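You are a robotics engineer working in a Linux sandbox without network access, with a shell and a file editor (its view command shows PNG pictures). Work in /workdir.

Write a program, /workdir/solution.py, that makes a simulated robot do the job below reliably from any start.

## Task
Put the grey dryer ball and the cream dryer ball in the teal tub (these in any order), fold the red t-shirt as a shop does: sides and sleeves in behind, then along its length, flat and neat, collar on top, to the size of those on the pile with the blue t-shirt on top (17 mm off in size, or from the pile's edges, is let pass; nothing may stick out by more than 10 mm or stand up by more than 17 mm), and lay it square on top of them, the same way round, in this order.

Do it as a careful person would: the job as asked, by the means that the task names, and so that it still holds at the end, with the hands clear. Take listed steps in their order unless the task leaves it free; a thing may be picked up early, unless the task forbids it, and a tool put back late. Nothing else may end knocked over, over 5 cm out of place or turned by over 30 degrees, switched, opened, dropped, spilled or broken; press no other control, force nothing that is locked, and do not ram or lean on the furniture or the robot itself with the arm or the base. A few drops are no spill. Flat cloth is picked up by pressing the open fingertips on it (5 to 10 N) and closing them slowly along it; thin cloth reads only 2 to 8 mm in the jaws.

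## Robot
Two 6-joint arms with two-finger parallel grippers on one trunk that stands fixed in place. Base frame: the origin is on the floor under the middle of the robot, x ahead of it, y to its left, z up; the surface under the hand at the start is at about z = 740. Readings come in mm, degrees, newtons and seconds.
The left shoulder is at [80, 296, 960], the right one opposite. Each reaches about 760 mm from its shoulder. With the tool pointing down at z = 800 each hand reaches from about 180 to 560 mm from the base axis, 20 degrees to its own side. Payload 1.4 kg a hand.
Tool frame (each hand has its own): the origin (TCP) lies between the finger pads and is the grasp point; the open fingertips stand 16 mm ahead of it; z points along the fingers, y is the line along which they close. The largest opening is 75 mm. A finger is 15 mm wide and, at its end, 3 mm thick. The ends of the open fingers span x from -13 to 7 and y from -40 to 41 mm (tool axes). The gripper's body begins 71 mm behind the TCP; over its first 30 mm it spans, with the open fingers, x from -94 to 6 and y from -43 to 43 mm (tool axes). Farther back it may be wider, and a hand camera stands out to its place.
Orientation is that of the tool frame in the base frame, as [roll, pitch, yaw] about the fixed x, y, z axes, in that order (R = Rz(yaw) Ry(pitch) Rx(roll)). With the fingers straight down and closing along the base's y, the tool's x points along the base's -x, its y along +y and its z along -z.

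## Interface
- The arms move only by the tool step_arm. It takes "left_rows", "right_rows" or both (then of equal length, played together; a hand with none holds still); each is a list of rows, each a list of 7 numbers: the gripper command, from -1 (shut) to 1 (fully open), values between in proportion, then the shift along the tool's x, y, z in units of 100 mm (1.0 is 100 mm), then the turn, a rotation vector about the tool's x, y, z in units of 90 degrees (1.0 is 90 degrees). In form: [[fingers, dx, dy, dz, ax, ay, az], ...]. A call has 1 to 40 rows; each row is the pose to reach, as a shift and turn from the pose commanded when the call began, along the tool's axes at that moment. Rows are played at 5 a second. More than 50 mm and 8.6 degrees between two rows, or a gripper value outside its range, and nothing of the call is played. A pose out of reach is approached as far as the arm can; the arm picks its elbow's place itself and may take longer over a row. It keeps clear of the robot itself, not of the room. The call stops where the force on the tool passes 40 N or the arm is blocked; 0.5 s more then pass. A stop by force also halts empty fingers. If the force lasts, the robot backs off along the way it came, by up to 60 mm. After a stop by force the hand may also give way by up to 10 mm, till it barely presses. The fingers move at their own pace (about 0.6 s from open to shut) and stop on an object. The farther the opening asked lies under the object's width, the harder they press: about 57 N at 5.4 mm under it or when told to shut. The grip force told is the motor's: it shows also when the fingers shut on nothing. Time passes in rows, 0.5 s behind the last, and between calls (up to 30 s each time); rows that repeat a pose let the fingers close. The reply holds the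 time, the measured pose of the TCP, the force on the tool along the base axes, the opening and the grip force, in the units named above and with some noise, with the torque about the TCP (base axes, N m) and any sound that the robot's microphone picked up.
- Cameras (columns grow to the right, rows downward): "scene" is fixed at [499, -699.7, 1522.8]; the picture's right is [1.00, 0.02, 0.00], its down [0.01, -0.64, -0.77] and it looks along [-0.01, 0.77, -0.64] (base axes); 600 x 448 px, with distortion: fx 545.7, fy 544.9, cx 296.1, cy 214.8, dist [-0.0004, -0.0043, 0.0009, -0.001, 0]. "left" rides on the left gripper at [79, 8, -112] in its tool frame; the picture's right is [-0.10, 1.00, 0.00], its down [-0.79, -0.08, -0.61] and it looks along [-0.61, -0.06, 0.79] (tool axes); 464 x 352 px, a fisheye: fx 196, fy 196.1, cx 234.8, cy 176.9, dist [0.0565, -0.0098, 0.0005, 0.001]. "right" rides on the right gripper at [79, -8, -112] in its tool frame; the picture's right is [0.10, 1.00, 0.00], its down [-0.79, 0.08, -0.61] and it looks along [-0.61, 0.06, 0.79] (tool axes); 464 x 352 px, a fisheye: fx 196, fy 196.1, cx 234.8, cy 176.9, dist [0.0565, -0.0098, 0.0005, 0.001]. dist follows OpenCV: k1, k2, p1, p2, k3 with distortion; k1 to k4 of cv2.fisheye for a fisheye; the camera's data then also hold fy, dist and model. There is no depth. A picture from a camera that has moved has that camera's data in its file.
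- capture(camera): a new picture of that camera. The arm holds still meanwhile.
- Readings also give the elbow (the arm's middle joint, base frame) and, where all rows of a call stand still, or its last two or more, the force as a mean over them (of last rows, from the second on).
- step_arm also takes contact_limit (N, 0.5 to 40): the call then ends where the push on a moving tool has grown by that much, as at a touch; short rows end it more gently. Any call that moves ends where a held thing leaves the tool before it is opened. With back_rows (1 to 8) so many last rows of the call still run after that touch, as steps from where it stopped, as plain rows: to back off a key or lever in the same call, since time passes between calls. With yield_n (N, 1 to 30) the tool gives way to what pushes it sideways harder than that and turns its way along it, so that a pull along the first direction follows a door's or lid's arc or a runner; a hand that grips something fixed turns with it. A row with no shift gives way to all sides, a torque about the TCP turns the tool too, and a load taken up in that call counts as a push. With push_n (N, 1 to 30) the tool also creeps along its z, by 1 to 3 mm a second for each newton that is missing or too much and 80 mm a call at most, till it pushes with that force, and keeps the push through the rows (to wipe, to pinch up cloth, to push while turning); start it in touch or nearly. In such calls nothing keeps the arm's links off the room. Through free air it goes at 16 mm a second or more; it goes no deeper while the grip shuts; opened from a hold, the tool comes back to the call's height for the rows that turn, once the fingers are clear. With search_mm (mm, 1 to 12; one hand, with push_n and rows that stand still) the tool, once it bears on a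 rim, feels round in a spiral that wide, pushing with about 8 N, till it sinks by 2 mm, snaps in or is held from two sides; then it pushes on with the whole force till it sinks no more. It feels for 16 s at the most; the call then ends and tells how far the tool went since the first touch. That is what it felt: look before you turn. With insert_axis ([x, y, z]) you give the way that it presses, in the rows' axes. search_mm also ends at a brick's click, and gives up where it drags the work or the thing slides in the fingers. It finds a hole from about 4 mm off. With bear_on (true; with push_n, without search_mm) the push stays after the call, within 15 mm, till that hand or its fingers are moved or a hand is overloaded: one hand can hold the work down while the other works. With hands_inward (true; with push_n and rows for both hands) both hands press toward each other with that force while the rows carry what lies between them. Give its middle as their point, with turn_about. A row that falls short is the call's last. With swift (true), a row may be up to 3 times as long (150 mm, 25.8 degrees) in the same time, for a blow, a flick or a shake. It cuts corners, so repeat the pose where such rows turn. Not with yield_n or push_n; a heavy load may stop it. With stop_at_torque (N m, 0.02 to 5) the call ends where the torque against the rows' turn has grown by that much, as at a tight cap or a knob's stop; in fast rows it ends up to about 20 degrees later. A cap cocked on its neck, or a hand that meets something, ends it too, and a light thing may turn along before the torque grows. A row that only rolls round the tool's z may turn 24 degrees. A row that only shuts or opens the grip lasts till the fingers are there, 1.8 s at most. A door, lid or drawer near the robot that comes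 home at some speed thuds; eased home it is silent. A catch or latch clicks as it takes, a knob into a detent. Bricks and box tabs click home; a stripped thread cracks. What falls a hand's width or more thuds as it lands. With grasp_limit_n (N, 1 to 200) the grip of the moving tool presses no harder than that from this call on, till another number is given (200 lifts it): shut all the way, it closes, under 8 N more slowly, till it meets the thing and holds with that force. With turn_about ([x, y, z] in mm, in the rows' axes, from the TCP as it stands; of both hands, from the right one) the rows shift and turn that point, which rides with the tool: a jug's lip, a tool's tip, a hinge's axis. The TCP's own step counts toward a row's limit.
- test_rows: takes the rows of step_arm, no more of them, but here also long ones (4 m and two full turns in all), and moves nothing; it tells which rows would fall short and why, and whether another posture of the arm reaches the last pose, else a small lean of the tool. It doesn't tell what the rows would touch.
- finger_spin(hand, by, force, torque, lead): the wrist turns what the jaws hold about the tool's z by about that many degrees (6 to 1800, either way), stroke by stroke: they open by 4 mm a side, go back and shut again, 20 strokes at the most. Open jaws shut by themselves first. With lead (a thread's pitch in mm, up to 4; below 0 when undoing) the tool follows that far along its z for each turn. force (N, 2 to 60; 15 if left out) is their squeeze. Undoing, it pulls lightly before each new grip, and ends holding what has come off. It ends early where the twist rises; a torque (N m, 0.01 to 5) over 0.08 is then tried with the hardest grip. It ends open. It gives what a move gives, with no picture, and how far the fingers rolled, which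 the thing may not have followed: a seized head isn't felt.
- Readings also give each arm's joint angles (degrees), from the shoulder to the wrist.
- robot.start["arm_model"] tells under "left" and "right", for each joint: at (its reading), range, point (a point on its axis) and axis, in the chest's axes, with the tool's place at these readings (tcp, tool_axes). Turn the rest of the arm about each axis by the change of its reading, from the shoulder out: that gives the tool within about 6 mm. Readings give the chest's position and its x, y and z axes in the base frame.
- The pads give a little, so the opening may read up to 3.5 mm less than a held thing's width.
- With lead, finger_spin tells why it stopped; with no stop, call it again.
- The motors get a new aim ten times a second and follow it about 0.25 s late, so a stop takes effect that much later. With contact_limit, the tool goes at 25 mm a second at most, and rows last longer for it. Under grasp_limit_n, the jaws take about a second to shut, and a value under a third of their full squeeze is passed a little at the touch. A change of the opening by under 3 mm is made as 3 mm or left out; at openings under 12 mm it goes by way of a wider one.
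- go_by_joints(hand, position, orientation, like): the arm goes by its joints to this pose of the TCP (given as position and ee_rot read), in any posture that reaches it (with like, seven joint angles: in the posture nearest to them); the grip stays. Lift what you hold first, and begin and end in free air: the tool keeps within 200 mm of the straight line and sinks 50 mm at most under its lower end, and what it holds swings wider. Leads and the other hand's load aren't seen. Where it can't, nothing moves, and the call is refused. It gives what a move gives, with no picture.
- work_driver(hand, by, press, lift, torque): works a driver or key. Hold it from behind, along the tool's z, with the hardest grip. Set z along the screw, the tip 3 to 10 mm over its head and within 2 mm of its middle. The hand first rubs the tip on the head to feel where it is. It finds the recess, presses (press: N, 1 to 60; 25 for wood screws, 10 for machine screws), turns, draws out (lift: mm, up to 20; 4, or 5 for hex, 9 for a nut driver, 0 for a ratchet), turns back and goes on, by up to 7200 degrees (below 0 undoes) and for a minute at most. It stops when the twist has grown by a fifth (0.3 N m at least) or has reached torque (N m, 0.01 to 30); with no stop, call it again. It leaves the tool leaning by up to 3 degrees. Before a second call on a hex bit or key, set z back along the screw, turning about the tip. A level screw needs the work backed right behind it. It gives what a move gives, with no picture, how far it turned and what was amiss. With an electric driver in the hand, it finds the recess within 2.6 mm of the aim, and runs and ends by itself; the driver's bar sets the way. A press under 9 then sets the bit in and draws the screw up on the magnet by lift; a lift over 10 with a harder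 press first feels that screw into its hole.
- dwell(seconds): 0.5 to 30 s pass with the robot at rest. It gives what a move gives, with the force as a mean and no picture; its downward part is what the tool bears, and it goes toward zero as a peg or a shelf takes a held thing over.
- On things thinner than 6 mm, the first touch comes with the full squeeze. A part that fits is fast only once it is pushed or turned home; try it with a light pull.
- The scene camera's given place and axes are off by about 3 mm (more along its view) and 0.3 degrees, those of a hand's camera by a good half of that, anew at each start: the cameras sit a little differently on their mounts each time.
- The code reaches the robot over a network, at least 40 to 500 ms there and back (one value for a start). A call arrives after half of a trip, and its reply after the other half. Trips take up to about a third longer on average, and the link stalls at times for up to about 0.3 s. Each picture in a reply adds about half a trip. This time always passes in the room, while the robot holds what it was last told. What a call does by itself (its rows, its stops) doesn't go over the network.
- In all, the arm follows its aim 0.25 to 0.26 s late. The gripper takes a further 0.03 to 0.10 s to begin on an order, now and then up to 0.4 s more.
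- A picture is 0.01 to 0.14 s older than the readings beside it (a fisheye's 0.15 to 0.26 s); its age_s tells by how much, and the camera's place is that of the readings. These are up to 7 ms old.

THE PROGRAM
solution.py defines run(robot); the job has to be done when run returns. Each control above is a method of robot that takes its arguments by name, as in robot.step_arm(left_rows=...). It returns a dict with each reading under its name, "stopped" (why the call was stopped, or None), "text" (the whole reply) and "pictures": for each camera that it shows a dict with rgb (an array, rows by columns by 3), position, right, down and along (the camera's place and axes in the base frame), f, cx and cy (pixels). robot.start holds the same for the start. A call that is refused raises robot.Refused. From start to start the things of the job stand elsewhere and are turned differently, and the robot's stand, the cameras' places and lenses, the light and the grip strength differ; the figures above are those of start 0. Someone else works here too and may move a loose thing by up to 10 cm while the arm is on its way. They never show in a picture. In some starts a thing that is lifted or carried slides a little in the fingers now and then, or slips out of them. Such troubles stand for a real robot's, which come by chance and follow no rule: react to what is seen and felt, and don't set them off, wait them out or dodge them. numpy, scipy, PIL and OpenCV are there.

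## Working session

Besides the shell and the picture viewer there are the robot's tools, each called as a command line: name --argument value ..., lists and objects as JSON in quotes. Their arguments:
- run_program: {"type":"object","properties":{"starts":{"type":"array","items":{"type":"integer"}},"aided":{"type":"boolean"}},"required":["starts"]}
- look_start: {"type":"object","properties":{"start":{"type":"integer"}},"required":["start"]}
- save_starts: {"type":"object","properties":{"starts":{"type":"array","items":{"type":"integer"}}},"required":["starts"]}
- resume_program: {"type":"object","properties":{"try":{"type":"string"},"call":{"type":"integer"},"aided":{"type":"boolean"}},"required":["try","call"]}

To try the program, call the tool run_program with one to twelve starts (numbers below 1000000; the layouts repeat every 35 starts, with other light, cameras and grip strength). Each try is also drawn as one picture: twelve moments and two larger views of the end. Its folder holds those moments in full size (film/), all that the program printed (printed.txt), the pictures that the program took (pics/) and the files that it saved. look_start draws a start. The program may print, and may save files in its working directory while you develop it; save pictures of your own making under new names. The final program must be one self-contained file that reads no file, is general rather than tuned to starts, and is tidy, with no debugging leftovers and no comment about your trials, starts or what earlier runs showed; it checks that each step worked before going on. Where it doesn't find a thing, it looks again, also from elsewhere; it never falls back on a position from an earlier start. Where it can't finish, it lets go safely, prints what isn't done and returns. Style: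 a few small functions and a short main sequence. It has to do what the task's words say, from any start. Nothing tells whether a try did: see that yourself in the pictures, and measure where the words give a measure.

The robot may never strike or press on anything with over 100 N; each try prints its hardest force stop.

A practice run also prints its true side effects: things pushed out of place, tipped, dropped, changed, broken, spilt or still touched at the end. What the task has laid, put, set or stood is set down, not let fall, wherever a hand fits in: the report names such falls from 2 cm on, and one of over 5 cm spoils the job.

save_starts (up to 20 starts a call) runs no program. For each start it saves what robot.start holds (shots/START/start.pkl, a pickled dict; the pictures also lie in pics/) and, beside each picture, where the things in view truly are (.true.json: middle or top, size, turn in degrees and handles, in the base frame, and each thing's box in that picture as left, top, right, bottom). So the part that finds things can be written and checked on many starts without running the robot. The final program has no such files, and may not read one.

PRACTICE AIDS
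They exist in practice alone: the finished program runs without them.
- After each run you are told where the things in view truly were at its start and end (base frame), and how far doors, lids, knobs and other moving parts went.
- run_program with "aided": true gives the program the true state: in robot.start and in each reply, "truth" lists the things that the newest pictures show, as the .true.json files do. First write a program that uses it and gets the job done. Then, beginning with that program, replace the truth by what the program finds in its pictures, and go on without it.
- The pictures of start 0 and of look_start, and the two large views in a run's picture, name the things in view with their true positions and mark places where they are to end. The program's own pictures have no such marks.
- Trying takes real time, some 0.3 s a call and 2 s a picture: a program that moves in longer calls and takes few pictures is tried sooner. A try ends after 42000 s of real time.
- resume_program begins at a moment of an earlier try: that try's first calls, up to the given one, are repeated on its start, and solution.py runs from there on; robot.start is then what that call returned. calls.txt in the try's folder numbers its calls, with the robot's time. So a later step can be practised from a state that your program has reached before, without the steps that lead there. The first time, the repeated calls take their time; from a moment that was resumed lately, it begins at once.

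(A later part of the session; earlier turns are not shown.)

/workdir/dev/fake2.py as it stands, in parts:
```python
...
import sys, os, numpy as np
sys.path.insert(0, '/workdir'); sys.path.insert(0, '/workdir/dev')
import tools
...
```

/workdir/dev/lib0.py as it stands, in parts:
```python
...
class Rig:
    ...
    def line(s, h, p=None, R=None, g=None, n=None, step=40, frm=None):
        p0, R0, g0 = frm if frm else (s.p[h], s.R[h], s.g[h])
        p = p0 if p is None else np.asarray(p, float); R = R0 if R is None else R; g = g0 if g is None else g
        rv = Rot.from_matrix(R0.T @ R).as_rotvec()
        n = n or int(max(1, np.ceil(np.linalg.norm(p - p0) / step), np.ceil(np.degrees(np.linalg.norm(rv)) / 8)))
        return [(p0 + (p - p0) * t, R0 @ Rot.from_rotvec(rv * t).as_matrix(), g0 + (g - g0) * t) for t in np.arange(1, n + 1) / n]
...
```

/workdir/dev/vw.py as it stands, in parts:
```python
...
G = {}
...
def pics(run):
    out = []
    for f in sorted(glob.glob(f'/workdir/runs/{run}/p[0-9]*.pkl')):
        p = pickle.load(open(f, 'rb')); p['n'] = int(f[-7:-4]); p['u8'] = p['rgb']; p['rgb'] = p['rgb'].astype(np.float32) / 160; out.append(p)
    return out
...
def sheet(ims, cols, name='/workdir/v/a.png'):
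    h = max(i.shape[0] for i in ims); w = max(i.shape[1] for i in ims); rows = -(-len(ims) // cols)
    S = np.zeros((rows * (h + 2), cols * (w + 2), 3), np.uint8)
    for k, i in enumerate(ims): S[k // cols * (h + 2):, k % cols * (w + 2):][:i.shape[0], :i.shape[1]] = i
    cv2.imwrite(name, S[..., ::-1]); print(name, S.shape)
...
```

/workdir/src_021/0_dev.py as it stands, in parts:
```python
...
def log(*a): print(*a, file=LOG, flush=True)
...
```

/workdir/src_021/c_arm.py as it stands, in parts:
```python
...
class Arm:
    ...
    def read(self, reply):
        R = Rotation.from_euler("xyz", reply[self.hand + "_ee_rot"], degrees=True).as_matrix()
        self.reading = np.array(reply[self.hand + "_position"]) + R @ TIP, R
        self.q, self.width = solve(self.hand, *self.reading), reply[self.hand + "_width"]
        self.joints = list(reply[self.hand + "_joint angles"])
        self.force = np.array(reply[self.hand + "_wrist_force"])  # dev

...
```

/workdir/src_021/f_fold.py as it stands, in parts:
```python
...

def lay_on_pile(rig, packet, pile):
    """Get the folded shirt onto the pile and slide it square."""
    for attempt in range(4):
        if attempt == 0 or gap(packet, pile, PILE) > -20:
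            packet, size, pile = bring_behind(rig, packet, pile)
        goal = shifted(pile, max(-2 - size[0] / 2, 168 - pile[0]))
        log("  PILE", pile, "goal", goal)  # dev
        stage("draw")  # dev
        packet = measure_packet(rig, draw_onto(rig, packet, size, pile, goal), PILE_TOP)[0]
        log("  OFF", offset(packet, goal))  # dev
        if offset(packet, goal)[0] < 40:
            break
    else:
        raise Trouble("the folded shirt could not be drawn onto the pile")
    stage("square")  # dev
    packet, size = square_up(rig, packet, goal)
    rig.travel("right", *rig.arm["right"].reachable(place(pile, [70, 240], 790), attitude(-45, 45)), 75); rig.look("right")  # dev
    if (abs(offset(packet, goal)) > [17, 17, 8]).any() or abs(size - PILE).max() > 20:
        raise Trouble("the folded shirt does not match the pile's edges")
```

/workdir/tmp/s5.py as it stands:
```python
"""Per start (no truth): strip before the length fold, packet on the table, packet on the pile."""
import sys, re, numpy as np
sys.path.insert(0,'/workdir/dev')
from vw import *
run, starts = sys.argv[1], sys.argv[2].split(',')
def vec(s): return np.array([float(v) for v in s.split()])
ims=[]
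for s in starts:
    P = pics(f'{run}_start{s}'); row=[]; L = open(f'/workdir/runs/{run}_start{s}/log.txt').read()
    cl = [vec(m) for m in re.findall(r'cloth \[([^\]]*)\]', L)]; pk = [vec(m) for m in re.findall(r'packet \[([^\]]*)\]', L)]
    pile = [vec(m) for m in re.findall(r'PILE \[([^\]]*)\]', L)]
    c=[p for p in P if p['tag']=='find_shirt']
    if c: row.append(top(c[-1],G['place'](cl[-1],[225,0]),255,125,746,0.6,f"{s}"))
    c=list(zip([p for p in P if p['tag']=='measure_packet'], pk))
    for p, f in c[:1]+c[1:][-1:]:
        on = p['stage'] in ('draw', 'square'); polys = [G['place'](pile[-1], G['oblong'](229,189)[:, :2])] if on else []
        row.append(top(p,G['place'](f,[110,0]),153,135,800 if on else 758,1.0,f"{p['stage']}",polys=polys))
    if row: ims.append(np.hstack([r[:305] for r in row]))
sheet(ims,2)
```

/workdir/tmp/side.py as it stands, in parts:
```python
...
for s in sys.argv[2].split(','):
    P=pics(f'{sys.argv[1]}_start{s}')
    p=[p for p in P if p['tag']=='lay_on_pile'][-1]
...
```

View /workdir/runs/021_start355/film.png

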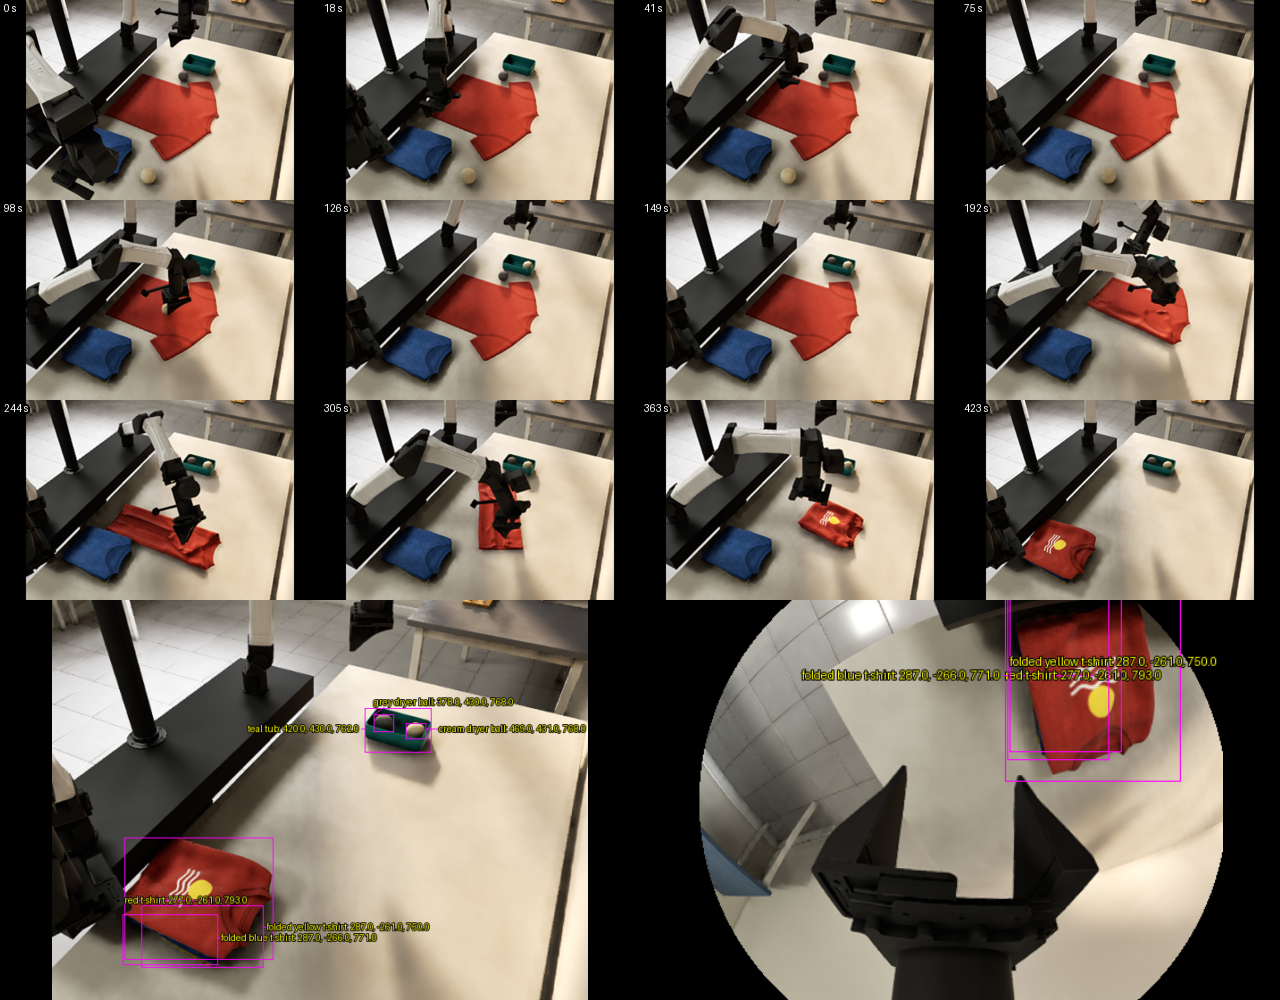

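```bash
cd /workdir; for d in runs/019_start* runs/020_start*; do echo "$d $(grep PILE $d/log.txt | tail -1)"; grep "  packet" $d/log.txt | tail -1;  grep "TRUTH end" $d/log.txt | tail -1 | cut -c1-700; done | head -60; cat dev/vw.py
```

```text
runs/019_start280 
runs/019_start281   PILE [ 286.5 -334.5    2.5] goal [ 172.4 -339.5    2.5]
  packet [ 166.4 -334.1    0.6] [224.1 186.4] tips [ -1.3 233.4 -96.7  96.4]
TRUTH end {'centre': [274.0, -330.0, 793.0], 'corners': [[170.0, -416.0, 791.0], [390.0, -429.0, 787.0], [389.0, -233.0, 785.0], [173.0, -250.0, 809.0]], 'top_z': 817.0, 'own_corners': [[337.0, -305.0, 790.0], [338.0, -345.0, 790.0], [332.0, -292.0, 792.0], [323.0, -377.0, 796.0]], 'lies_open': 0.29, 'neck': [401.0, -330.0, 783.0]}
runs/019_start284   PILE [ 284.5 -370.7    3.1] goal [ 170.1 -376.9    3.1]
  packet [ 173.6 -370.     1.3] [218. 187.] tips [ -2.4 227.7 -96.2  98.8]
TRUTH end {'centre': [273.0, -364.0, 792.0], 'corners': [[173.0, -447.0, 792.0], [394.0, -457.0, 793.0], [376.0, -268.0, 793.0], [166.0, -283.0, 806.0]], 'top_z': 813.0, 'own_corners': [[335.0, -329.0, 790.0], [342.0, -369.0, 790.0], [331.0, -319.0, 794.0], [325.0, -411.0, 796.0]], 'lies_open': 0.3, 'neck': [394.0, -361.0, 783.0]}
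runs/019_start286   PILE [ 338.9 -348.5    4.9] goal [ 226.3 -358.1    4.9]
  packet [ 222.2 -354.7    2.9] [222.4 189. ] tips [ -2.8 229.9 -98.3 100.6]
TRUTH end {'centre': [332.0, -340.0, 792.0], 'corners': [[231.0, -432.0, 786.0], [446.0, -436.0, 794.0], [434.0, -244.0, 782.0], [224.0, -259.0, 791.0]], 'top_z': 814.0, 'own_corners': [[397.0, -306.0, 791.0], [405.0, -348.0, 790.0], [370.0, -303.0, 791.0], [390.0, -377.0, 797.0]], 'lies_open': 0.3, 'neck': [452.0, -342.0, 782.0]}
runs/019_start287   PILE [ 339.5 -283.9    0.7] goal [ 226.7 -285.4    0.7]
  packet [ 221.4 -286.8    1.2] [224.6 184.1] tips [ -2.5 233.2 -95.8  97. ]
TRUTH end {'centre': [325.0, -278.0, 793.0], 'corners': [[220.0, -359.0, 784.0], [440.0, -373.0, 787.0], [440.0, -189.0, 794.0], [222.0, -196.0, 793.0]], 'top_z': 815.0, 'own_corners': [[387.0, -258.0, 790.0], [387.0, -300.0, 790.0], [379.0, -236.0, 792.0], [373.0, -322.0, 796.0]], 'lies_open': 0.29, 'neck': [449.0, -275.0, 783.0]}
runs/019_start290   PILE [ 329.7 -370.6    4.9] goal [ 218.3 -380.2    4.9]
  packet [ 216.2 -378.4    3.3] [223.9 187.2] tips [ -1.8 232.5 -96.2  98.6]
TRUTH end {'centre': [330.0, -364.0, 793.0], 'corners': [[238.0, -460.0, 787.0], [449.0, -455.0, 789.0], [443.0, -273.0, 796.0], [220.0, -290.0, 786.0]], 'top_z': 815.0, 'own_corners': [[395.0, -336.0, 791.0], [403.0, -382.0, 790.0], [380.0, -323.0, 806.0], [329.0, -342.0, 798.0]], 'lies_open': 0.3, 'neck': [453.0, -362.0, 782.0]}
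runs/019_start291   PILE [ 277.8 -445.5    2.8] goal [ 168.1 -450.9    2.8]
  packet [ 170.1 -448.6    3. ] [214.7 187.3] tips [ -1.9 225.  -99.1  98.5]
TRUTH end {'centre': [280.0, -439.0, 792.0], 'corners': [[183.0, -535.0, 797.0], [399.0, -530.0, 783.0], [392.0, -341.0, 781.0], [174.0, -360.0, 790.0]], 'top_z': 814.0, 'own_corners': [[335.0, -406.0, 790.0], [340.0, -443.0, 790.0], [327.0, -389.0, 797.0], [339.0, -474.0, 791.0]], 'lies_open': 0.3, 'neck': [399.0, -447.0, 770.0]}
runs/019_start294   PILE [ 390.9 -493.7    8.9] goal [ 279.8 -511.2    8.9]
  packet [ 281.4 -511.3    6.7] [222.8 154.7] tips [ -1.5 229.1 -79.6  80.6]
runs/019_start297   PILE [ 337.7 -437.5    4. ] goal [ 227.3 -445.1    4. ]
  packet [ 221.4 -440.6    2. ] [223. 186.] tips [  -3.5  234.7 -101.1   96. ]
TRUTH end {'centre': [328.0, -428.0, 792.0], 'corners': [[237.0, -518.0, 800.0], [441.0, -527.0, 788.0], [441.0, -332.0, 794.0], [228.0, -350.0, 803.0]], 'top_z': 812.0, 'own_corners': [[390.0, -400.0, 790.0], [399.0, -437.0, 790.0], [379.0, -382.0, 797.0], [389.0, -462.0, 791.0]], 'lies_open': 0.3, 'neck': [452.0, -439.0, 782.0]}
runs/019_start299   PILE [ 287.9 -284.3    2. ] goal [ 174.5 -288.2    2. ]
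  packet [ 172.5 -282.5   -0.2] [217.9 178.3] tips [ -5.6 225.5 -92.9  95.1]
TRUTH end {'centre': [279.0, -281.0, 793.0], 'corners': [[172.0, -362.0, 791.0], [397.0, -374.0, 788.0], [396.0, -194.0, 795.0], [173.0, -208.0, 793.0]], 'top_z': 816.0, 'own_corners': [[339.0, -263.0, 791.0], [346.0, -296.0, 789.0], [306.0, -283.0, 786.0], [335.0, -329.0, 796.0]], 'lies_open': 0.29, 'neck': [403.0, -279.0, 782.0]}
runs/019_start309   PILE [ 290.1 -535.6    0.7] goal [ 177.2 -536.9    0.7]
  packet [ 178.1 -533.8    2.1] [217.8 194.2] tips [  -2.9  225.2 -101.1  101.2]
TRUTH end {'centre': [283.0, -526.0, 792.0], 'corners': [[183.0, -618.0, 799.0], [399.0, -619.0, 793.0], [390.0, -430.0, 792.0], [175.0, -445.0, 789.0]], 'top_z': 812.0, 'own_corners': [[353.0, -510.0, 790.0], [356.0, -552.0, 790.0], [338.0, -487.0, 797.0], [324.0, -545.0, 787.0]], 'lies_open': 0.3, 'neck': [403.0, -516.0, 782.0]}
runs/019_start313   PILE [ 383.9 -417.4   -0.6] goal [ 274.2 -416.3   -0.6]
  packet [ 277.3 -413.9    0.7] [212.9 184.7] tips [ -2.5 222.7 -97.2  98. ]
TRUTH end {'centre': [389.0, -404.0, 792.0], 'corners': [[287.0, -493.0, 786.0], [497.0, -501.0, 789.0], [496.0, -308.0, 785.0], [283.0, -319.0, 789.0]], 'top_z': 813.0, 'own_corners': [[456.0, -378.0, 793.0], [460.0, -416.0, 792.0], [441.0, -359.0, 798.0], [429.0, -403.0, 786.0]], 'lies_open': 0.29, 'neck': [504.0, -413.0, 773.0]}
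runs/020_start315   PILE [ 382.4 -319.4    4.4] goal [ 270.7 -328.1    4.4]
  packet [ 266.6 -327.6    5.2] [223.6 180.4] tips [ -3.3 233.1 -98.4  95.1]
TRUTH end {'centre': [379.0, -312.0, 792.0], 'corners': [[282.0, -403.0, 785.0], [503.0, -404.0, 795.0], [487.0, -213.0, 787.0], [261.0, -241.0, 796.0]], 'top_z': 812.0, 'own_corners': [[438.0, -281.0, 789.0], [442.0, -320.0, 790.0], [432.0, -265.0, 792.0], [444.0, -355.0, 797.0]], 'lies_open': 0.29, 'neck': [503.0, -309.0, 777.0]}
runs/020_start317   PILE [ 285.2 -374.6    1.3] goal [ 172.7 -377.1    1.3]
  packet [ 172.2 -376.     0.7] [220.9 208.2] tips [  -3.6  234.9 -106.9  106.5]
TRUTH end {'centre': [281.0, -373.0, 790.0], 'corners': [[183.0, -450.0, 792.0], [382.0, -484.0, 773.0], [400.0, -268.0, 789.0], [184.0, -272.0, 803.0]], 'top_z': 815.0, 'own_corners': [[345.0, -338.0, 789.0], [346.0, -378.0, 790.0], [300.0, -434.0, 800.0], [295.0, -353.0, 788.0]], 'lies_open': 0.33, 'neck': [407.0, -362.0, 774.0]}
runs/020_start318   PILE [ 386.1 -374.4    4.8] goal [ 277.6 -383.6    4.8]
  packet [ 277.5 -382.8    3.2] [213.9 179.3] tips [ -2.7 224.1 -94.2  93.4]
TRUTH end {'centre': [387.0, -369.0, 794.0], 'corners': [[287.0, -451.0, 794.0], [502.0, -460.0, 790.0], [493.0, -270.0, 781.0], [279.0, -293.0, 791.0]], 'top_z': 815.0, 'own_corners': [[451.0, -341.0, 791.0], [451.0, -383.0, 790.0], [414.0, -373.0, 786.0], [438.0, -419.0, 801.0]], 'lies_open': 0.28, 'neck': [505.0, -362.0, 771.0]}
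runs/020_start320   PILE [ 287.7 -264.5    4.6] goal [ 172.4 -273.8    4.6]
  packet [ 199.3 -280.1    7. ] [194.8 167.8] tips [ -4.8 204.6 -88.7  88.3]
runs/020_start321   PILE [ 340.5 -346.3    5.3] goal [ 228.4 -356.7    5.3]
  packet [ 225.9 -356.7    5.4] [221.8 184. ] tips [ -2.2 229.7 -99.3 105. ]
TRUTH end {'centre': [335.0, -343.0, 793.0], 'corners': [[236.0, -430.0, 796.0], [455.0, -425.0, 798.0], [434.0, -242.0, 791.0], [223.0, -267.0, 791.0]], 'top_z': 813.0, 'own_corners': [[346.0, -232.0, 767.0], [411.0, -360.0, 791.0], [346.0, -356.0, 786.0], [390.0, -383.0, 801.0]], 'lies_open': 0.29, 'neck': [453.0, -335.0, 778.0]}
runs/020_start325   PILE [ 339.  -370.8    5.7] goal [ 229.6 -381.6    5.7]
  packet [ 223.3 -380.1    3.9] [217.6 183.9] tips [ -2.  226.1 -95.9  96.6]
TRUTH end {'centre': [330.0, -367.0, 793.0], 'corners': [[235.0, -459.0, 803.0], [445.0, -456.0, 785.0], [438.0, -265.0, 784.0], [222.0, -296.0, 799.0]], 'top_z': 813.0, 'own_corners': [[397.0, -347.0, 791.0], [402.0, -382.0, 790.0], [368.0, -310.0, 796.0], [386.0, -397.0, 790.0]], 'lies_open': 0.29, 'neck': [449.0, -371.0, 774.0]}
runs/020_start327   PILE [ 385.3 -302.     2.5] goal [ 273.9 -306.9    2.5]
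  packet [ 451.9 -288.4    6. ] [178.8 166.3] tips [  -3.6  191.3 -105.4   87.8]
runs/020_start329   PILE [ 386.9 -495.     8.1] goal [ 279.3 -510.4    8.1]
  packet [ 281.1 -509.1   10.4] [213.3 187.6] tips [ -2.7 221.6 -96.6  97.1]
TRUTH end {'centre': [393.0, -485.0, 793.0], 'corners': [[303.0, -575.0, 790.0], [518.0, -553.0, 793.0], [493.0, -388.0, 792.0], [273.0, -417.0, 791.0]], 'top_z': 816.0, 'own_corners': [[460.0, -459.0, 790.0], [466.0, -503.0, 791.0], [448.0, -443.0, 797.0], [426.0, -499.0, 786.0]], 'lies_open': 0.29, 'neck': [504.0, -467.0, 765.0]}
runs/020_start330   PILE [ 389.9 -443.3    6.2] goal [ 281.6 -455.2    6.2]
  packet [ 281.1 -453.6    5.6] [216.  187.7] tips [ -4.1 222.3 -98.3  99.5]
TRUTH end {'centre': [389.0, -432.0, 792.0], 'corners': [[296.0, -533.0, 786.0], [508.0, -524.0, 791.0], [484.0, -324.0, 783.0], [274.0, -365.0, 801.0]], 'top_z': 811.0, 'own_corners': [[453.0, -386.0, 790.0], [465.0, -436.0, 791.0], [437.0, -388.0, 796.0], [444.0, -457.0, 790.0]], 'lies_open': 0.31, 'neck': [508.0, -431.0, 780.0]}
runs/020_start332 
  packet [324.9  18.7  -5.4] [338.5 175.4] tips [-45.2 348.7 -90.6  89.6]
"""Viewing of the pictures kept by a run."""
import sys, glob, pickle, re, numpy as np, cv2
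sys.path.insert(0, '/workdir')
G = {}
for f in ('a_geo', 'b_see', 'c_arm', 'd_cal', 'e_ball', 'f_fold'): exec(open(f'/workdir/src/{f}.py').read(), G)
G['log'] = lambda *a: None
def pics(run):
    out = []
    for f in sorted(glob.glob(f'/workdir/runs/{run}/p[0-9]*.pkl')):
        p = pickle.load(open(f, 'rb')); p['n'] = int(f[-7:-4]); p['u8'] = p['rgb']; p['rgb'] = p['rgb'].astype(np.float32) / 160; out.append(p)
    return out
def pick(P, stage=None, tag=None, camera=None):
    return [p for p in P if (stage is None or p['stage'] == stage) and (tag is None or p['tag'] == tag) and (camera is None or p['camera'] == camera)]
def top(p, c, rx, ry, z, s=1.0, label='', marks=(), polys=()):
    xs = c[0] + rx - np.arange(int(2 * rx * s)) / s; ys = c[1] + ry - np.arange(int(2 * ry * s)) / s
    g = G['point'](np.stack(np.meshgrid(xs, ys, indexing='ij'), -1), z)
    im = np.clip(G['sample'](p, g) * 200, 0, 255).astype(np.uint8).copy()
    px = lambda m: (int(round((c[1] + ry - m[1]) * s)), int(round((c[0] + rx - m[0]) * s)))
    for m in marks: cv2.circle(im, px(m), 2, (0, 255, 0), -1)
    for poly in polys: cv2.polylines(im, [np.array([px(m[:2]) for m in poly])], True, (0, 255, 255), 1)
    cv2.putText(im, label, (3, 13), 0, 0.45, (0, 0, 0), 3); cv2.putText(im, label, (3, 13), 0, 0.45, (255, 255, 0), 1)
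    return im
def raw(p, label='', s=1.0, box=None):
    im = np.clip(p['rgb'] * 200, 0, 255).astype(np.uint8)
    if box: im = im[box[1]:box[3], box[0]:box[2]]
    im = cv2.resize(im, None, fx=s, fy=s, interpolation=cv2.INTER_CUBIC)
    cv2.putText(im, label, (3, 13), 0, 0.45, (0, 0, 0), 3); cv2.putText(im, label, (3, 13), 0, 0.45, (255, 255, 0), 1)
    return im
def sheet(ims, cols, name='/workdir/v/a.png'):
    h = max(i.shape[0] for i in ims); w = max(i.shape[1] for i in ims); rows = -(-len(ims) // cols)
    S = np.zeros((rows * (h + 2), cols * (w + 2), 3), np.uint8)
    for k, i in enumerate(ims): S[k // cols * (h + 2):, k % cols * (w + 2):][:i.shape[0], :i.shape[1]] = i
    cv2.imwrite(name, S[..., ::-1]); print(name, S.shape)
def shirt(p): return p['truth']['red t-shirt']
```

```bash
cd /workdir; for s in 350 351 352 353 354 355 356 357 358 359 360 361; do echo "$s $(grep PILE runs/021_start$s/log.txt)"; done; python tmp/s5.py 021 350,351,352,353,354,355,356,357,358,359,360,361
```

```text
350   PILE [ 383.7 -319.8    4.5] goal [ 273.2 -328.4    4.5]
351   PILE [ 288.3 -337.7    2.6] goal [ 177.  -342.7    2.6]
352   PILE [ 287.1 -373.     1.4] goal [ 176.3 -375.8    1.4]
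353   PILE [ 389.5 -373.5    4.9] goal [ 282.7 -382.6    4.9]
354   PILE [ 278.2 -373.6    2.3] goal [ 168.1 -378.1    2.3]
355   PILE [ 288.2 -264.2    4.6] goal [ 173.9 -273.4    4.6]
356   PILE [ 339.3 -349.5    4.8] goal [ 228.9 -358.7    4.8]
357   PILE [ 336.5 -283.3    0.5] goal [ 225.1 -284.3    0.5]
358   PILE [ 279.7 -348.1    2.1] goal [ 168.1 -352.1    2.1]
359   PILE [ 339.4 -333.9    2.3] goal [ 227.4 -338.5    2.3]
360   PILE [ 335.3 -369.3    5.1] goal [ 224.9 -379.1    5.1]
361   PILE [ 279.4 -448.8    2.9] goal [ 172.3 -454.3    2.9]
/workdir/v/a.png (1842, 1384, 3)
```

View /workdir/v/a.png

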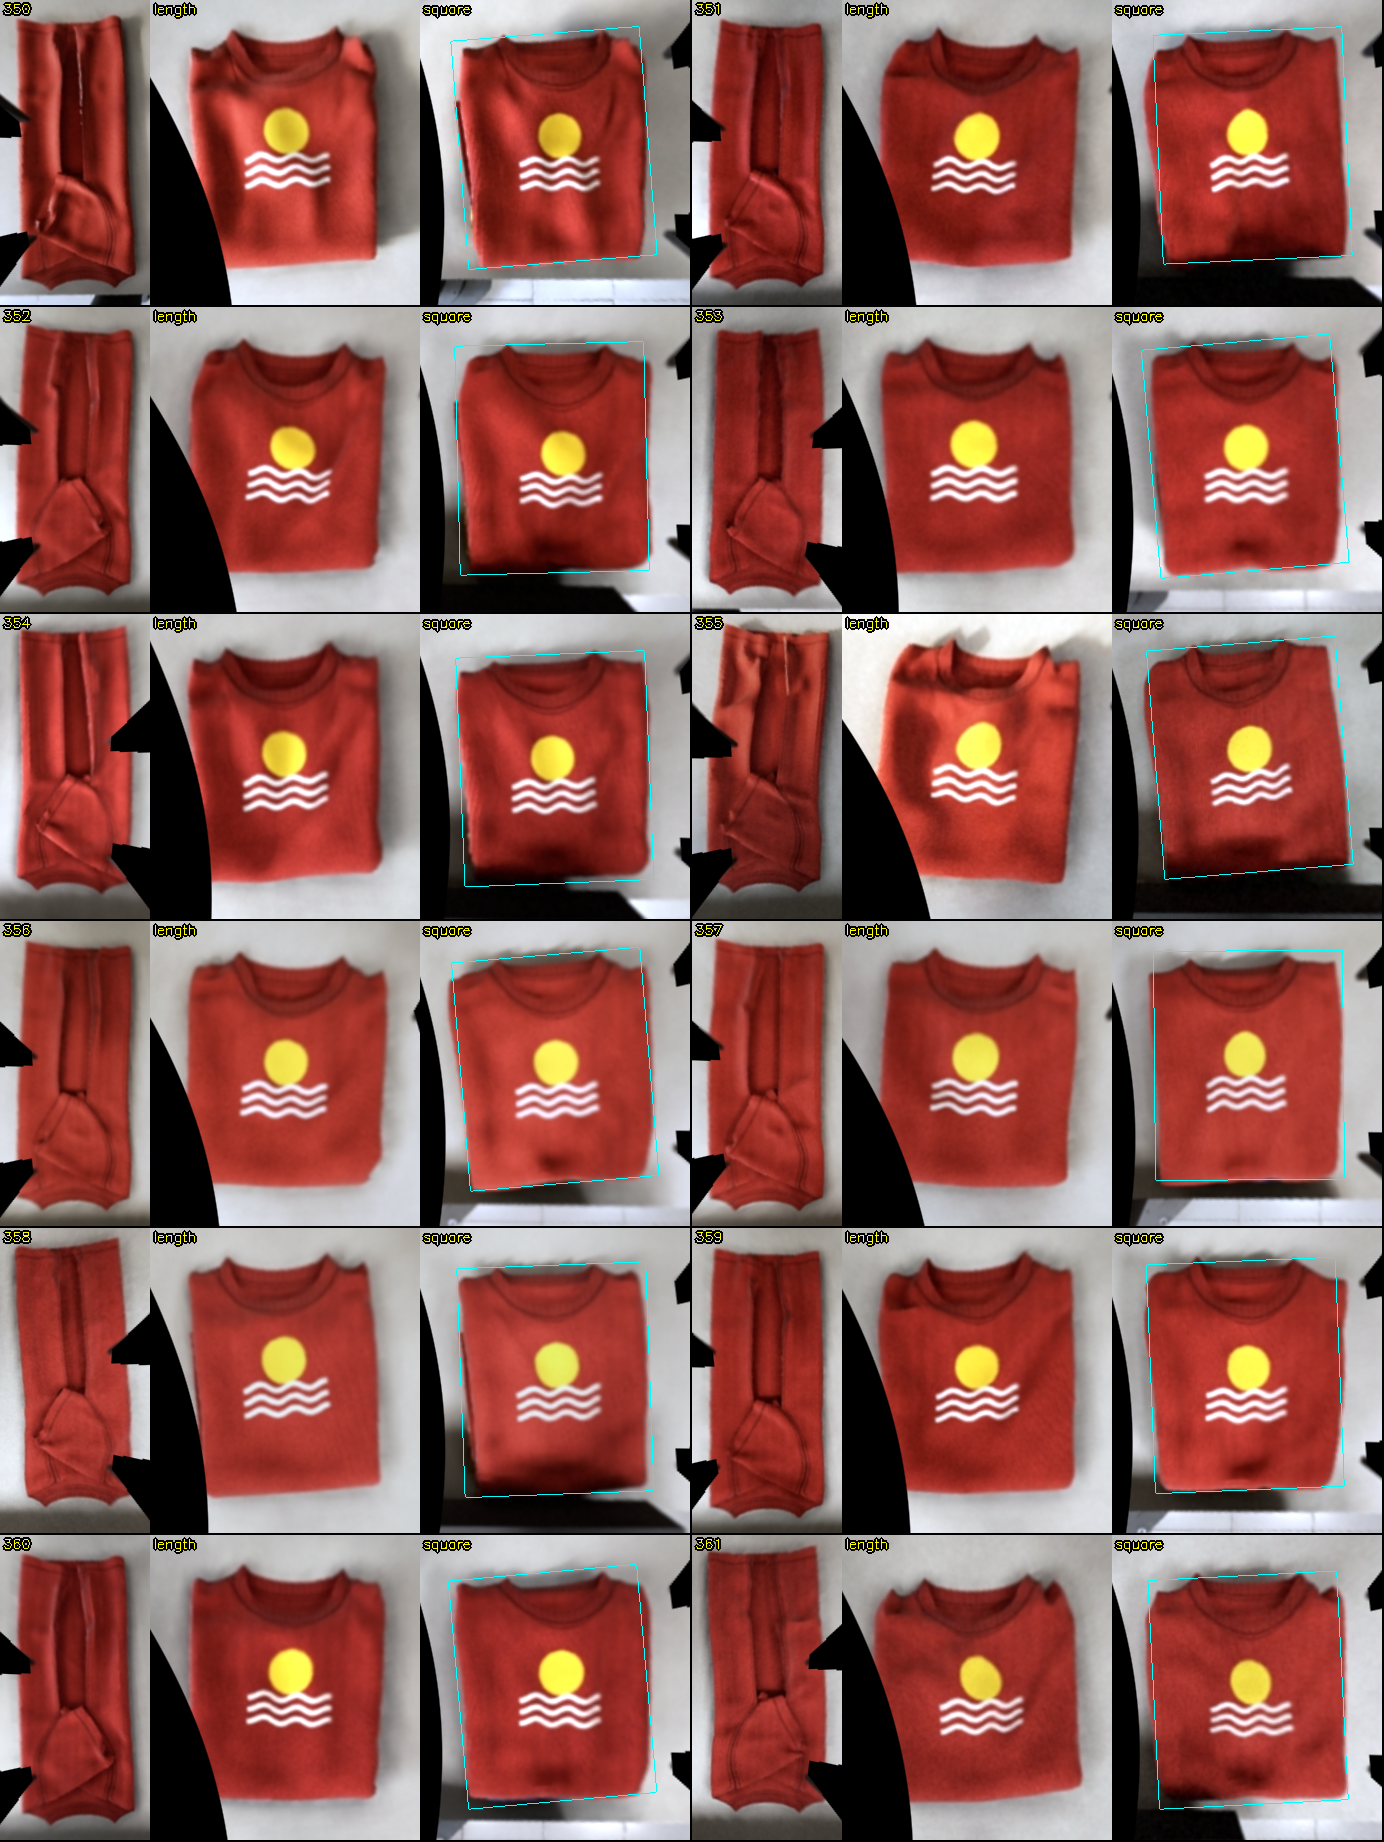

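```bash
cd /workdir; cat > tmp/side2.py <<'EOF'
import sys,re; sys.path.insert(0,'/workdir/dev')
from vw import *
ims=[]
for s in sys.argv[2].split(','):
    P=pics(f'{sys.argv[1]}_start{s}')
    p=[p for p in P if p['tag']=='lay_on_pile']
    if not p: continue
    p=p[-1]
    p['rgb']=p['whole'].astype(np.float32)/160
    L=open(f'/workdir/runs/{sys.argv[1]}_start{s}/log.txt').read()
    c=np.array([float(v) for v in re.findall(r'PILE \[([^\]]*)\]', L)[-1].split()])
    us=np.arange(150,-150,-0.5)[::-1]; zs=np.arange(850,730,-0.5)
    g=np.stack(np.broadcast_arrays(c[0]+us[None,:], c[1]+60, zs[:,None]),-1)
    im=np.clip(G['sample'](p,g)*260,0,255).astype(np.uint8).copy()
    for z in (782,803,820): cv2.line(im,(0,int((850-z)*2)),(25,int((850-z)*2)),(0,255,0),1); cv2.line(im,(575,int((850-z)*2)),(600,int((850-z)*2)),(0,255,0),1)
    cv2.putText(im,f"{s} cam {p['position'].round()}",(3,15),0,0.5,(255,0,0),1)
    ims.append(im)
sheet(ims,2)
EOF
python tmp/side2.py 021 350,351,352,353,354,355,356,357,358,359,360,361
```

```text
/workdir/v/a.png (1452, 1204, 3)
```

View /workdir/v/a.png

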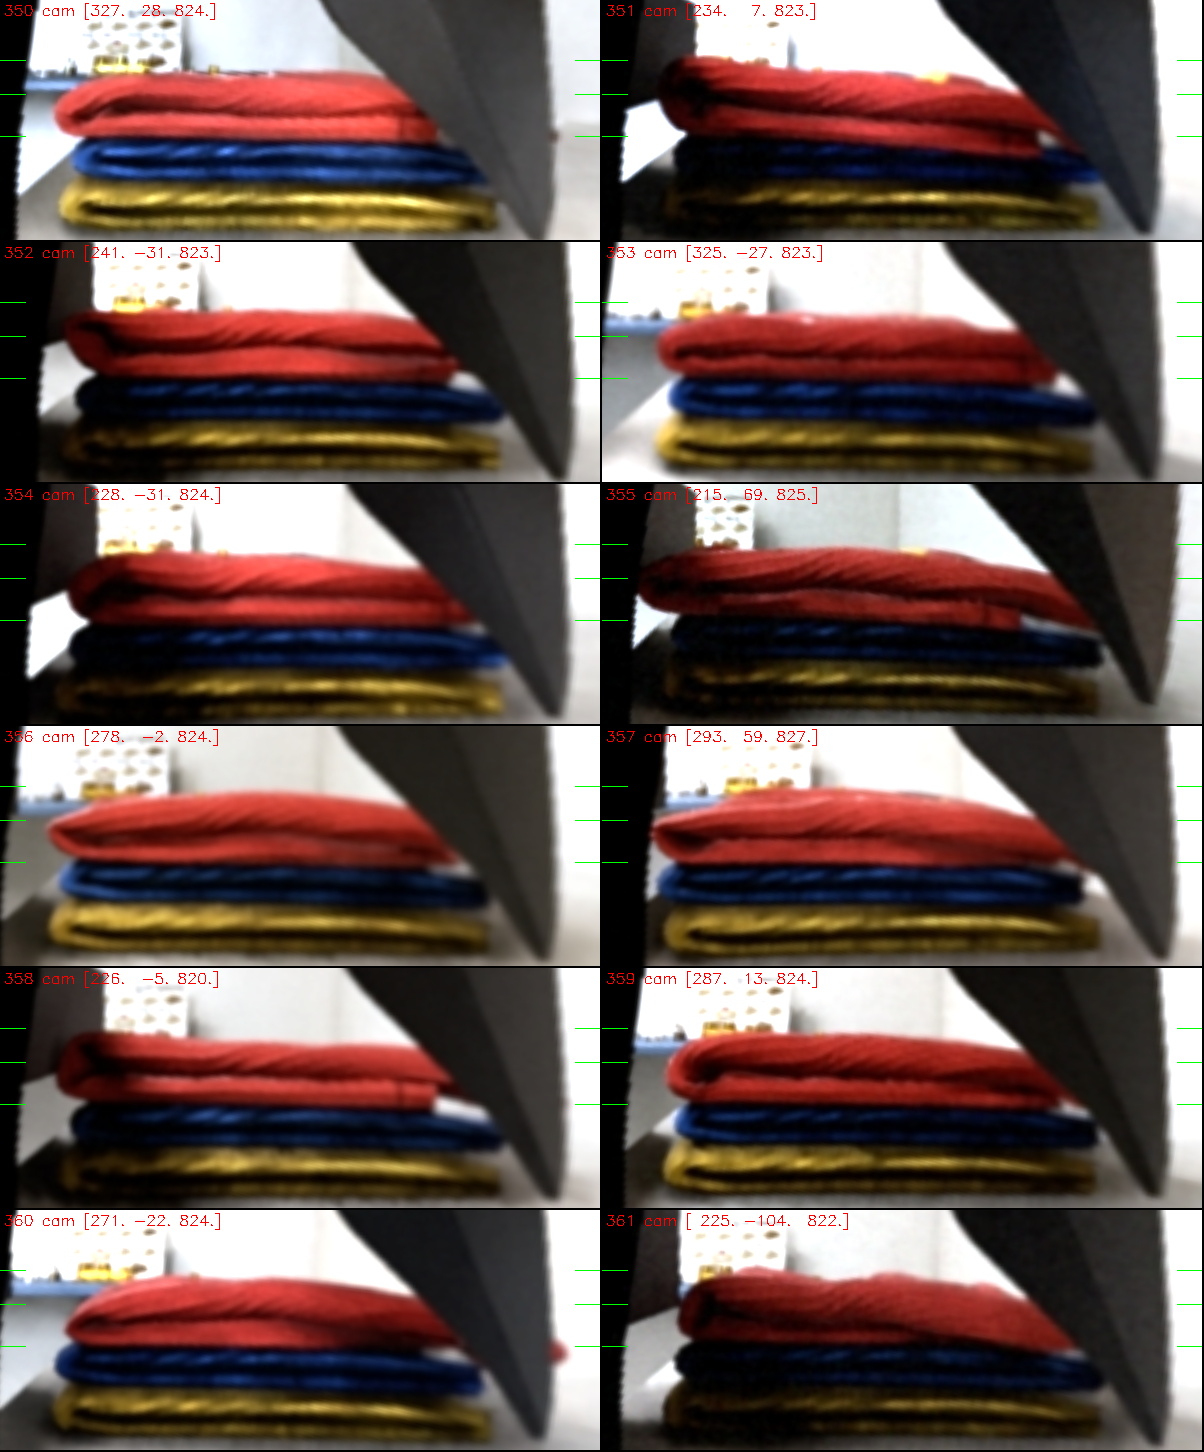

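```bash
cd /workdir; for d in runs/018_start* runs/019_start* runs/020_start* runs/021_start*; do [ -f $d/log.txt ] || continue; echo "$d $(grep PILE $d/log.txt | tail -1 | cut -c1-30)"; sed -n '/== draw/,$p' $d/log.txt | grep -E "^  (OFF|nudge)" | grep -v "\[0. 0. 0.\]" | cut -c1-75 | tr '\n' '|'; echo; done
```

```text
runs/018_start249 

runs/018_start39 

runs/019_start280 

runs/019_start281   PILE [ 286.5 -334.5    2.5] 
  OFF [-5.3  1.3 -1.7]|  OFF [-5.8  2.1 -1.8]|
runs/019_start284   PILE [ 284.5 -370.7    3.1] 
  OFF [ 6.1  8.  -3.3]|  OFF [ 3.6  8.6 -2.5]|  nudge [ 233.1 -362.7  790. ] [ -4.3 -15.8   0. ] 2.4736329595054656|  OFF [ 3.8  3.3 -1.7]|
runs/019_start286   PILE [ 338.9 -348.5    4.9] 
  OFF [ 0.2  0.7 -1.6]|  OFF [-3.8  0.  -2. ]|
runs/019_start287   PILE [ 339.5 -283.9    0.7] 
  OFF [-2.3  0.2 -0.1]|  OFF [-5.3 -0.5  0.4]|
runs/019_start290   PILE [ 329.7 -370.6    4.9] 
  OFF [-1.7 -3.7 -2.6]|  OFF [-5.5 -4.6 -2.8]|  nudge [ 337.9 -375.2  790. ] [8.3 9.5 0. ] 2.811923977995008|  OFF [-2.  -1.2 -1.6]|
runs/019_start291   PILE [ 277.8 -445.5    2.8] 
  OFF [3.8 1.5 0.1]|  OFF [2.1 2.6 0.2]|
runs/019_start294   PILE [ 390.9 -493.7    8.9] 
  OFF [  2.6 -15.9  -6.9]|  OFF [ -0.6 -15.4  -8.1]|  nudge [ 405.2 -509.2  790. ] [-2.5 22.4  0. ] 8.10138499030333|  OFF [ 1.5 -5.5 -4.2]|  nudge [ 405.7 -498.1  790. ] [-4.3 11.   0. ] 4.2481799217356695|  OFF [ 1.5 -4.5 -2.2]|
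runs/019_start297   PILE [ 337.7 -437.5    4. ] 
  OFF [-1.5  1.6 -1.4]|  OFF [-5.6  1.2 -1.9]|
runs/019_start299   PILE [ 287.9 -284.3    2. ] 
  OFF [-0.4  1.  -2.1]|  OFF [-1.9  1.5 -2.2]|
runs/019_start309   PILE [ 290.1 -535.6    0.7] 
  OFF [3.1 6.  0.9]|  OFF [0.9 5.8 1.4]|
runs/019_start313   PILE [ 383.9 -417.4   -0.6] 
  OFF [5.9 6.4 1.4]|  OFF [3.  4.7 1.2]|
runs/020_start315   PILE [ 382.4 -319.4    4.4] 
  OFF [-0.4  2.4  0.5]|  OFF [-4.   2.2  0.8]|
runs/020_start317   PILE [ 285.2 -374.6    1.3] 
  OFF [ 1.  -1.2 -0.5]|  OFF [-0.5  0.1 -0.5]|
runs/020_start318   PILE [ 386.1 -374.4    4.8] 
  OFF [ 3.1 -0.9 -1.6]|  OFF [-0.  -2.3 -1.6]|
runs/020_start320   PILE [ 287.7 -264.5    4.6] 
  OFF [241.1   8.    0.1]|  OFF [29.  -4.8  2.4]|  OFF [26.9 -5.3  1.8]|  nudge [ 259.6 -273.6  790. ] [-32.3   5.5   0. ] -1.797044862170793|  OFF [25.8 -4.7  2.2]|  nudge [ 258.5 -273.5  790. ] [-31.2   5.3   0. ] -2.1757085500645132|  OFF [25.6 -4.4  2.4]|  nudge [ 258.3 -273.4  790. ] [-31.    5.3   0. ] -2.44363924213971|  OFF [26.2 -3.9  2.4]|
runs/020_start321   PILE [ 340.5 -346.3    5.3] 
  OFF [-0.1  2.   0.3]|  OFF [-2.5  0.5  0.1]|
runs/020_start325   PILE [ 339.  -370.8    5.7] 
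  OFF [-2.4  0.3 -2. ]|  OFF [-6.1 -1.2 -1.7]|
runs/020_start327   PILE [ 385.3 -302.     2.5] 

runs/020_start329   PILE [ 386.9 -495.     8.1] 
  OFF [3.  4.7 2.8]|  OFF [1.8 5.5 2.3]|
runs/020_start330   PILE [ 389.9 -443.3    6.2] 
  OFF [ 2.2  0.8 -0.4]|  OFF [-0.3  0.5 -0.6]|
runs/020_start332 

runs/020_start337   PILE [ 334.1 -429.6    1.6] 
  OFF [96.3 -3.9 -5.7]|  OFF [ 4.3 -5.1 -2.5]|  OFF [-0.2 -5.8 -2.4]|  nudge [ 347.3 -435.6  790. ] [ 0.  11.4  0. ] 2.3705726018047244|  OFF [-0.5 -0.4 -1.5]|
runs/020_start338 

runs/021_start350   PILE [ 383.7 -319.8    4.5] 
  OFF [-3.2 -1.2 -1.2]|  OFF [-4.8 -1.  -1.1]|
runs/021_start351   PILE [ 288.3 -337.7    2.6] 
  OFF [-4.6  7.   2.1]|  OFF [-6.2  7.8  1.7]|  nudge [ 295.3 -329.2  790. ] [  9.8 -11.8   0. ] -1.7081845441663575|  OFF [-8.2  6.4  1.6]|  nudge [ 293.4 -330.7  790. ] [12.5 -9.5  0. ] -1.6167444484808584|  OFF [-7.5  5.2  1.6]|  nudge [ 294.2 -331.9  790. ] [11.9 -8.   0. ] -1.5717915587150344|  OFF [-6.5  5.5  1.7]|
runs/021_start352   PILE [ 287.1 -373.     1.4] 
  OFF [-1.3 -3.3  0.5]|  OFF [-1.4 -3.4  0.1]|
runs/021_start353   PILE [ 389.5 -373.5    4.9] 
  OFF [-2.3 -0.7 -1.8]|  OFF [-7.2 -1.8 -2.5]|
runs/021_start354   PILE [ 278.2 -373.6    2.3] 
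  OFF [ 1.7 -1.1  0. ]|  OFF [ 1.5 -0.8  0.2]|
runs/021_start355   PILE [ 288.2 -264.2    4.6] 
  OFF [-3.2  3.7  1.8]|  OFF [-5.1  3.1  1.8]|
runs/021_start356   PILE [ 339.3 -349.5    4.8] 
  OFF [0.9 1.5 0.5]|  OFF [-4.6  0.2  0.5]|
runs/021_start357   PILE [ 336.5 -283.3    0.5] 
  OFF [-5.8  1.3  1.5]|  OFF [-9.8  0.9  1.3]|  nudge [ 340.3 -281.9  790. ] [14.8 -1.8  0. ] -1.3142814338077073|  OFF [-7.8  1.5  1.9]|
runs/021_start358   PILE [ 279.7 -348.1    2.1] 
  OFF [-0.7 -0.7  0.5]|  OFF [-0.1 -0.1  0.3]|
runs/021_start359   PILE [ 339.4 -333.9    2.3] 
  OFF [-0.6 -1.3 -0.5]|  OFF [-4.  -1.9 -0.3]|
runs/021_start360   PILE [ 335.3 -369.3    5.1] 
  OFF [ 1.9 -1.  -2.9]|  OFF [-1.1 -2.7 -3.1]|
runs/021_start361   PILE [ 279.4 -448.8    2.9] 
  OFF [ 1.9  0.2 -1. ]|  OFF [-1.1  0.5 -1.5]|
```

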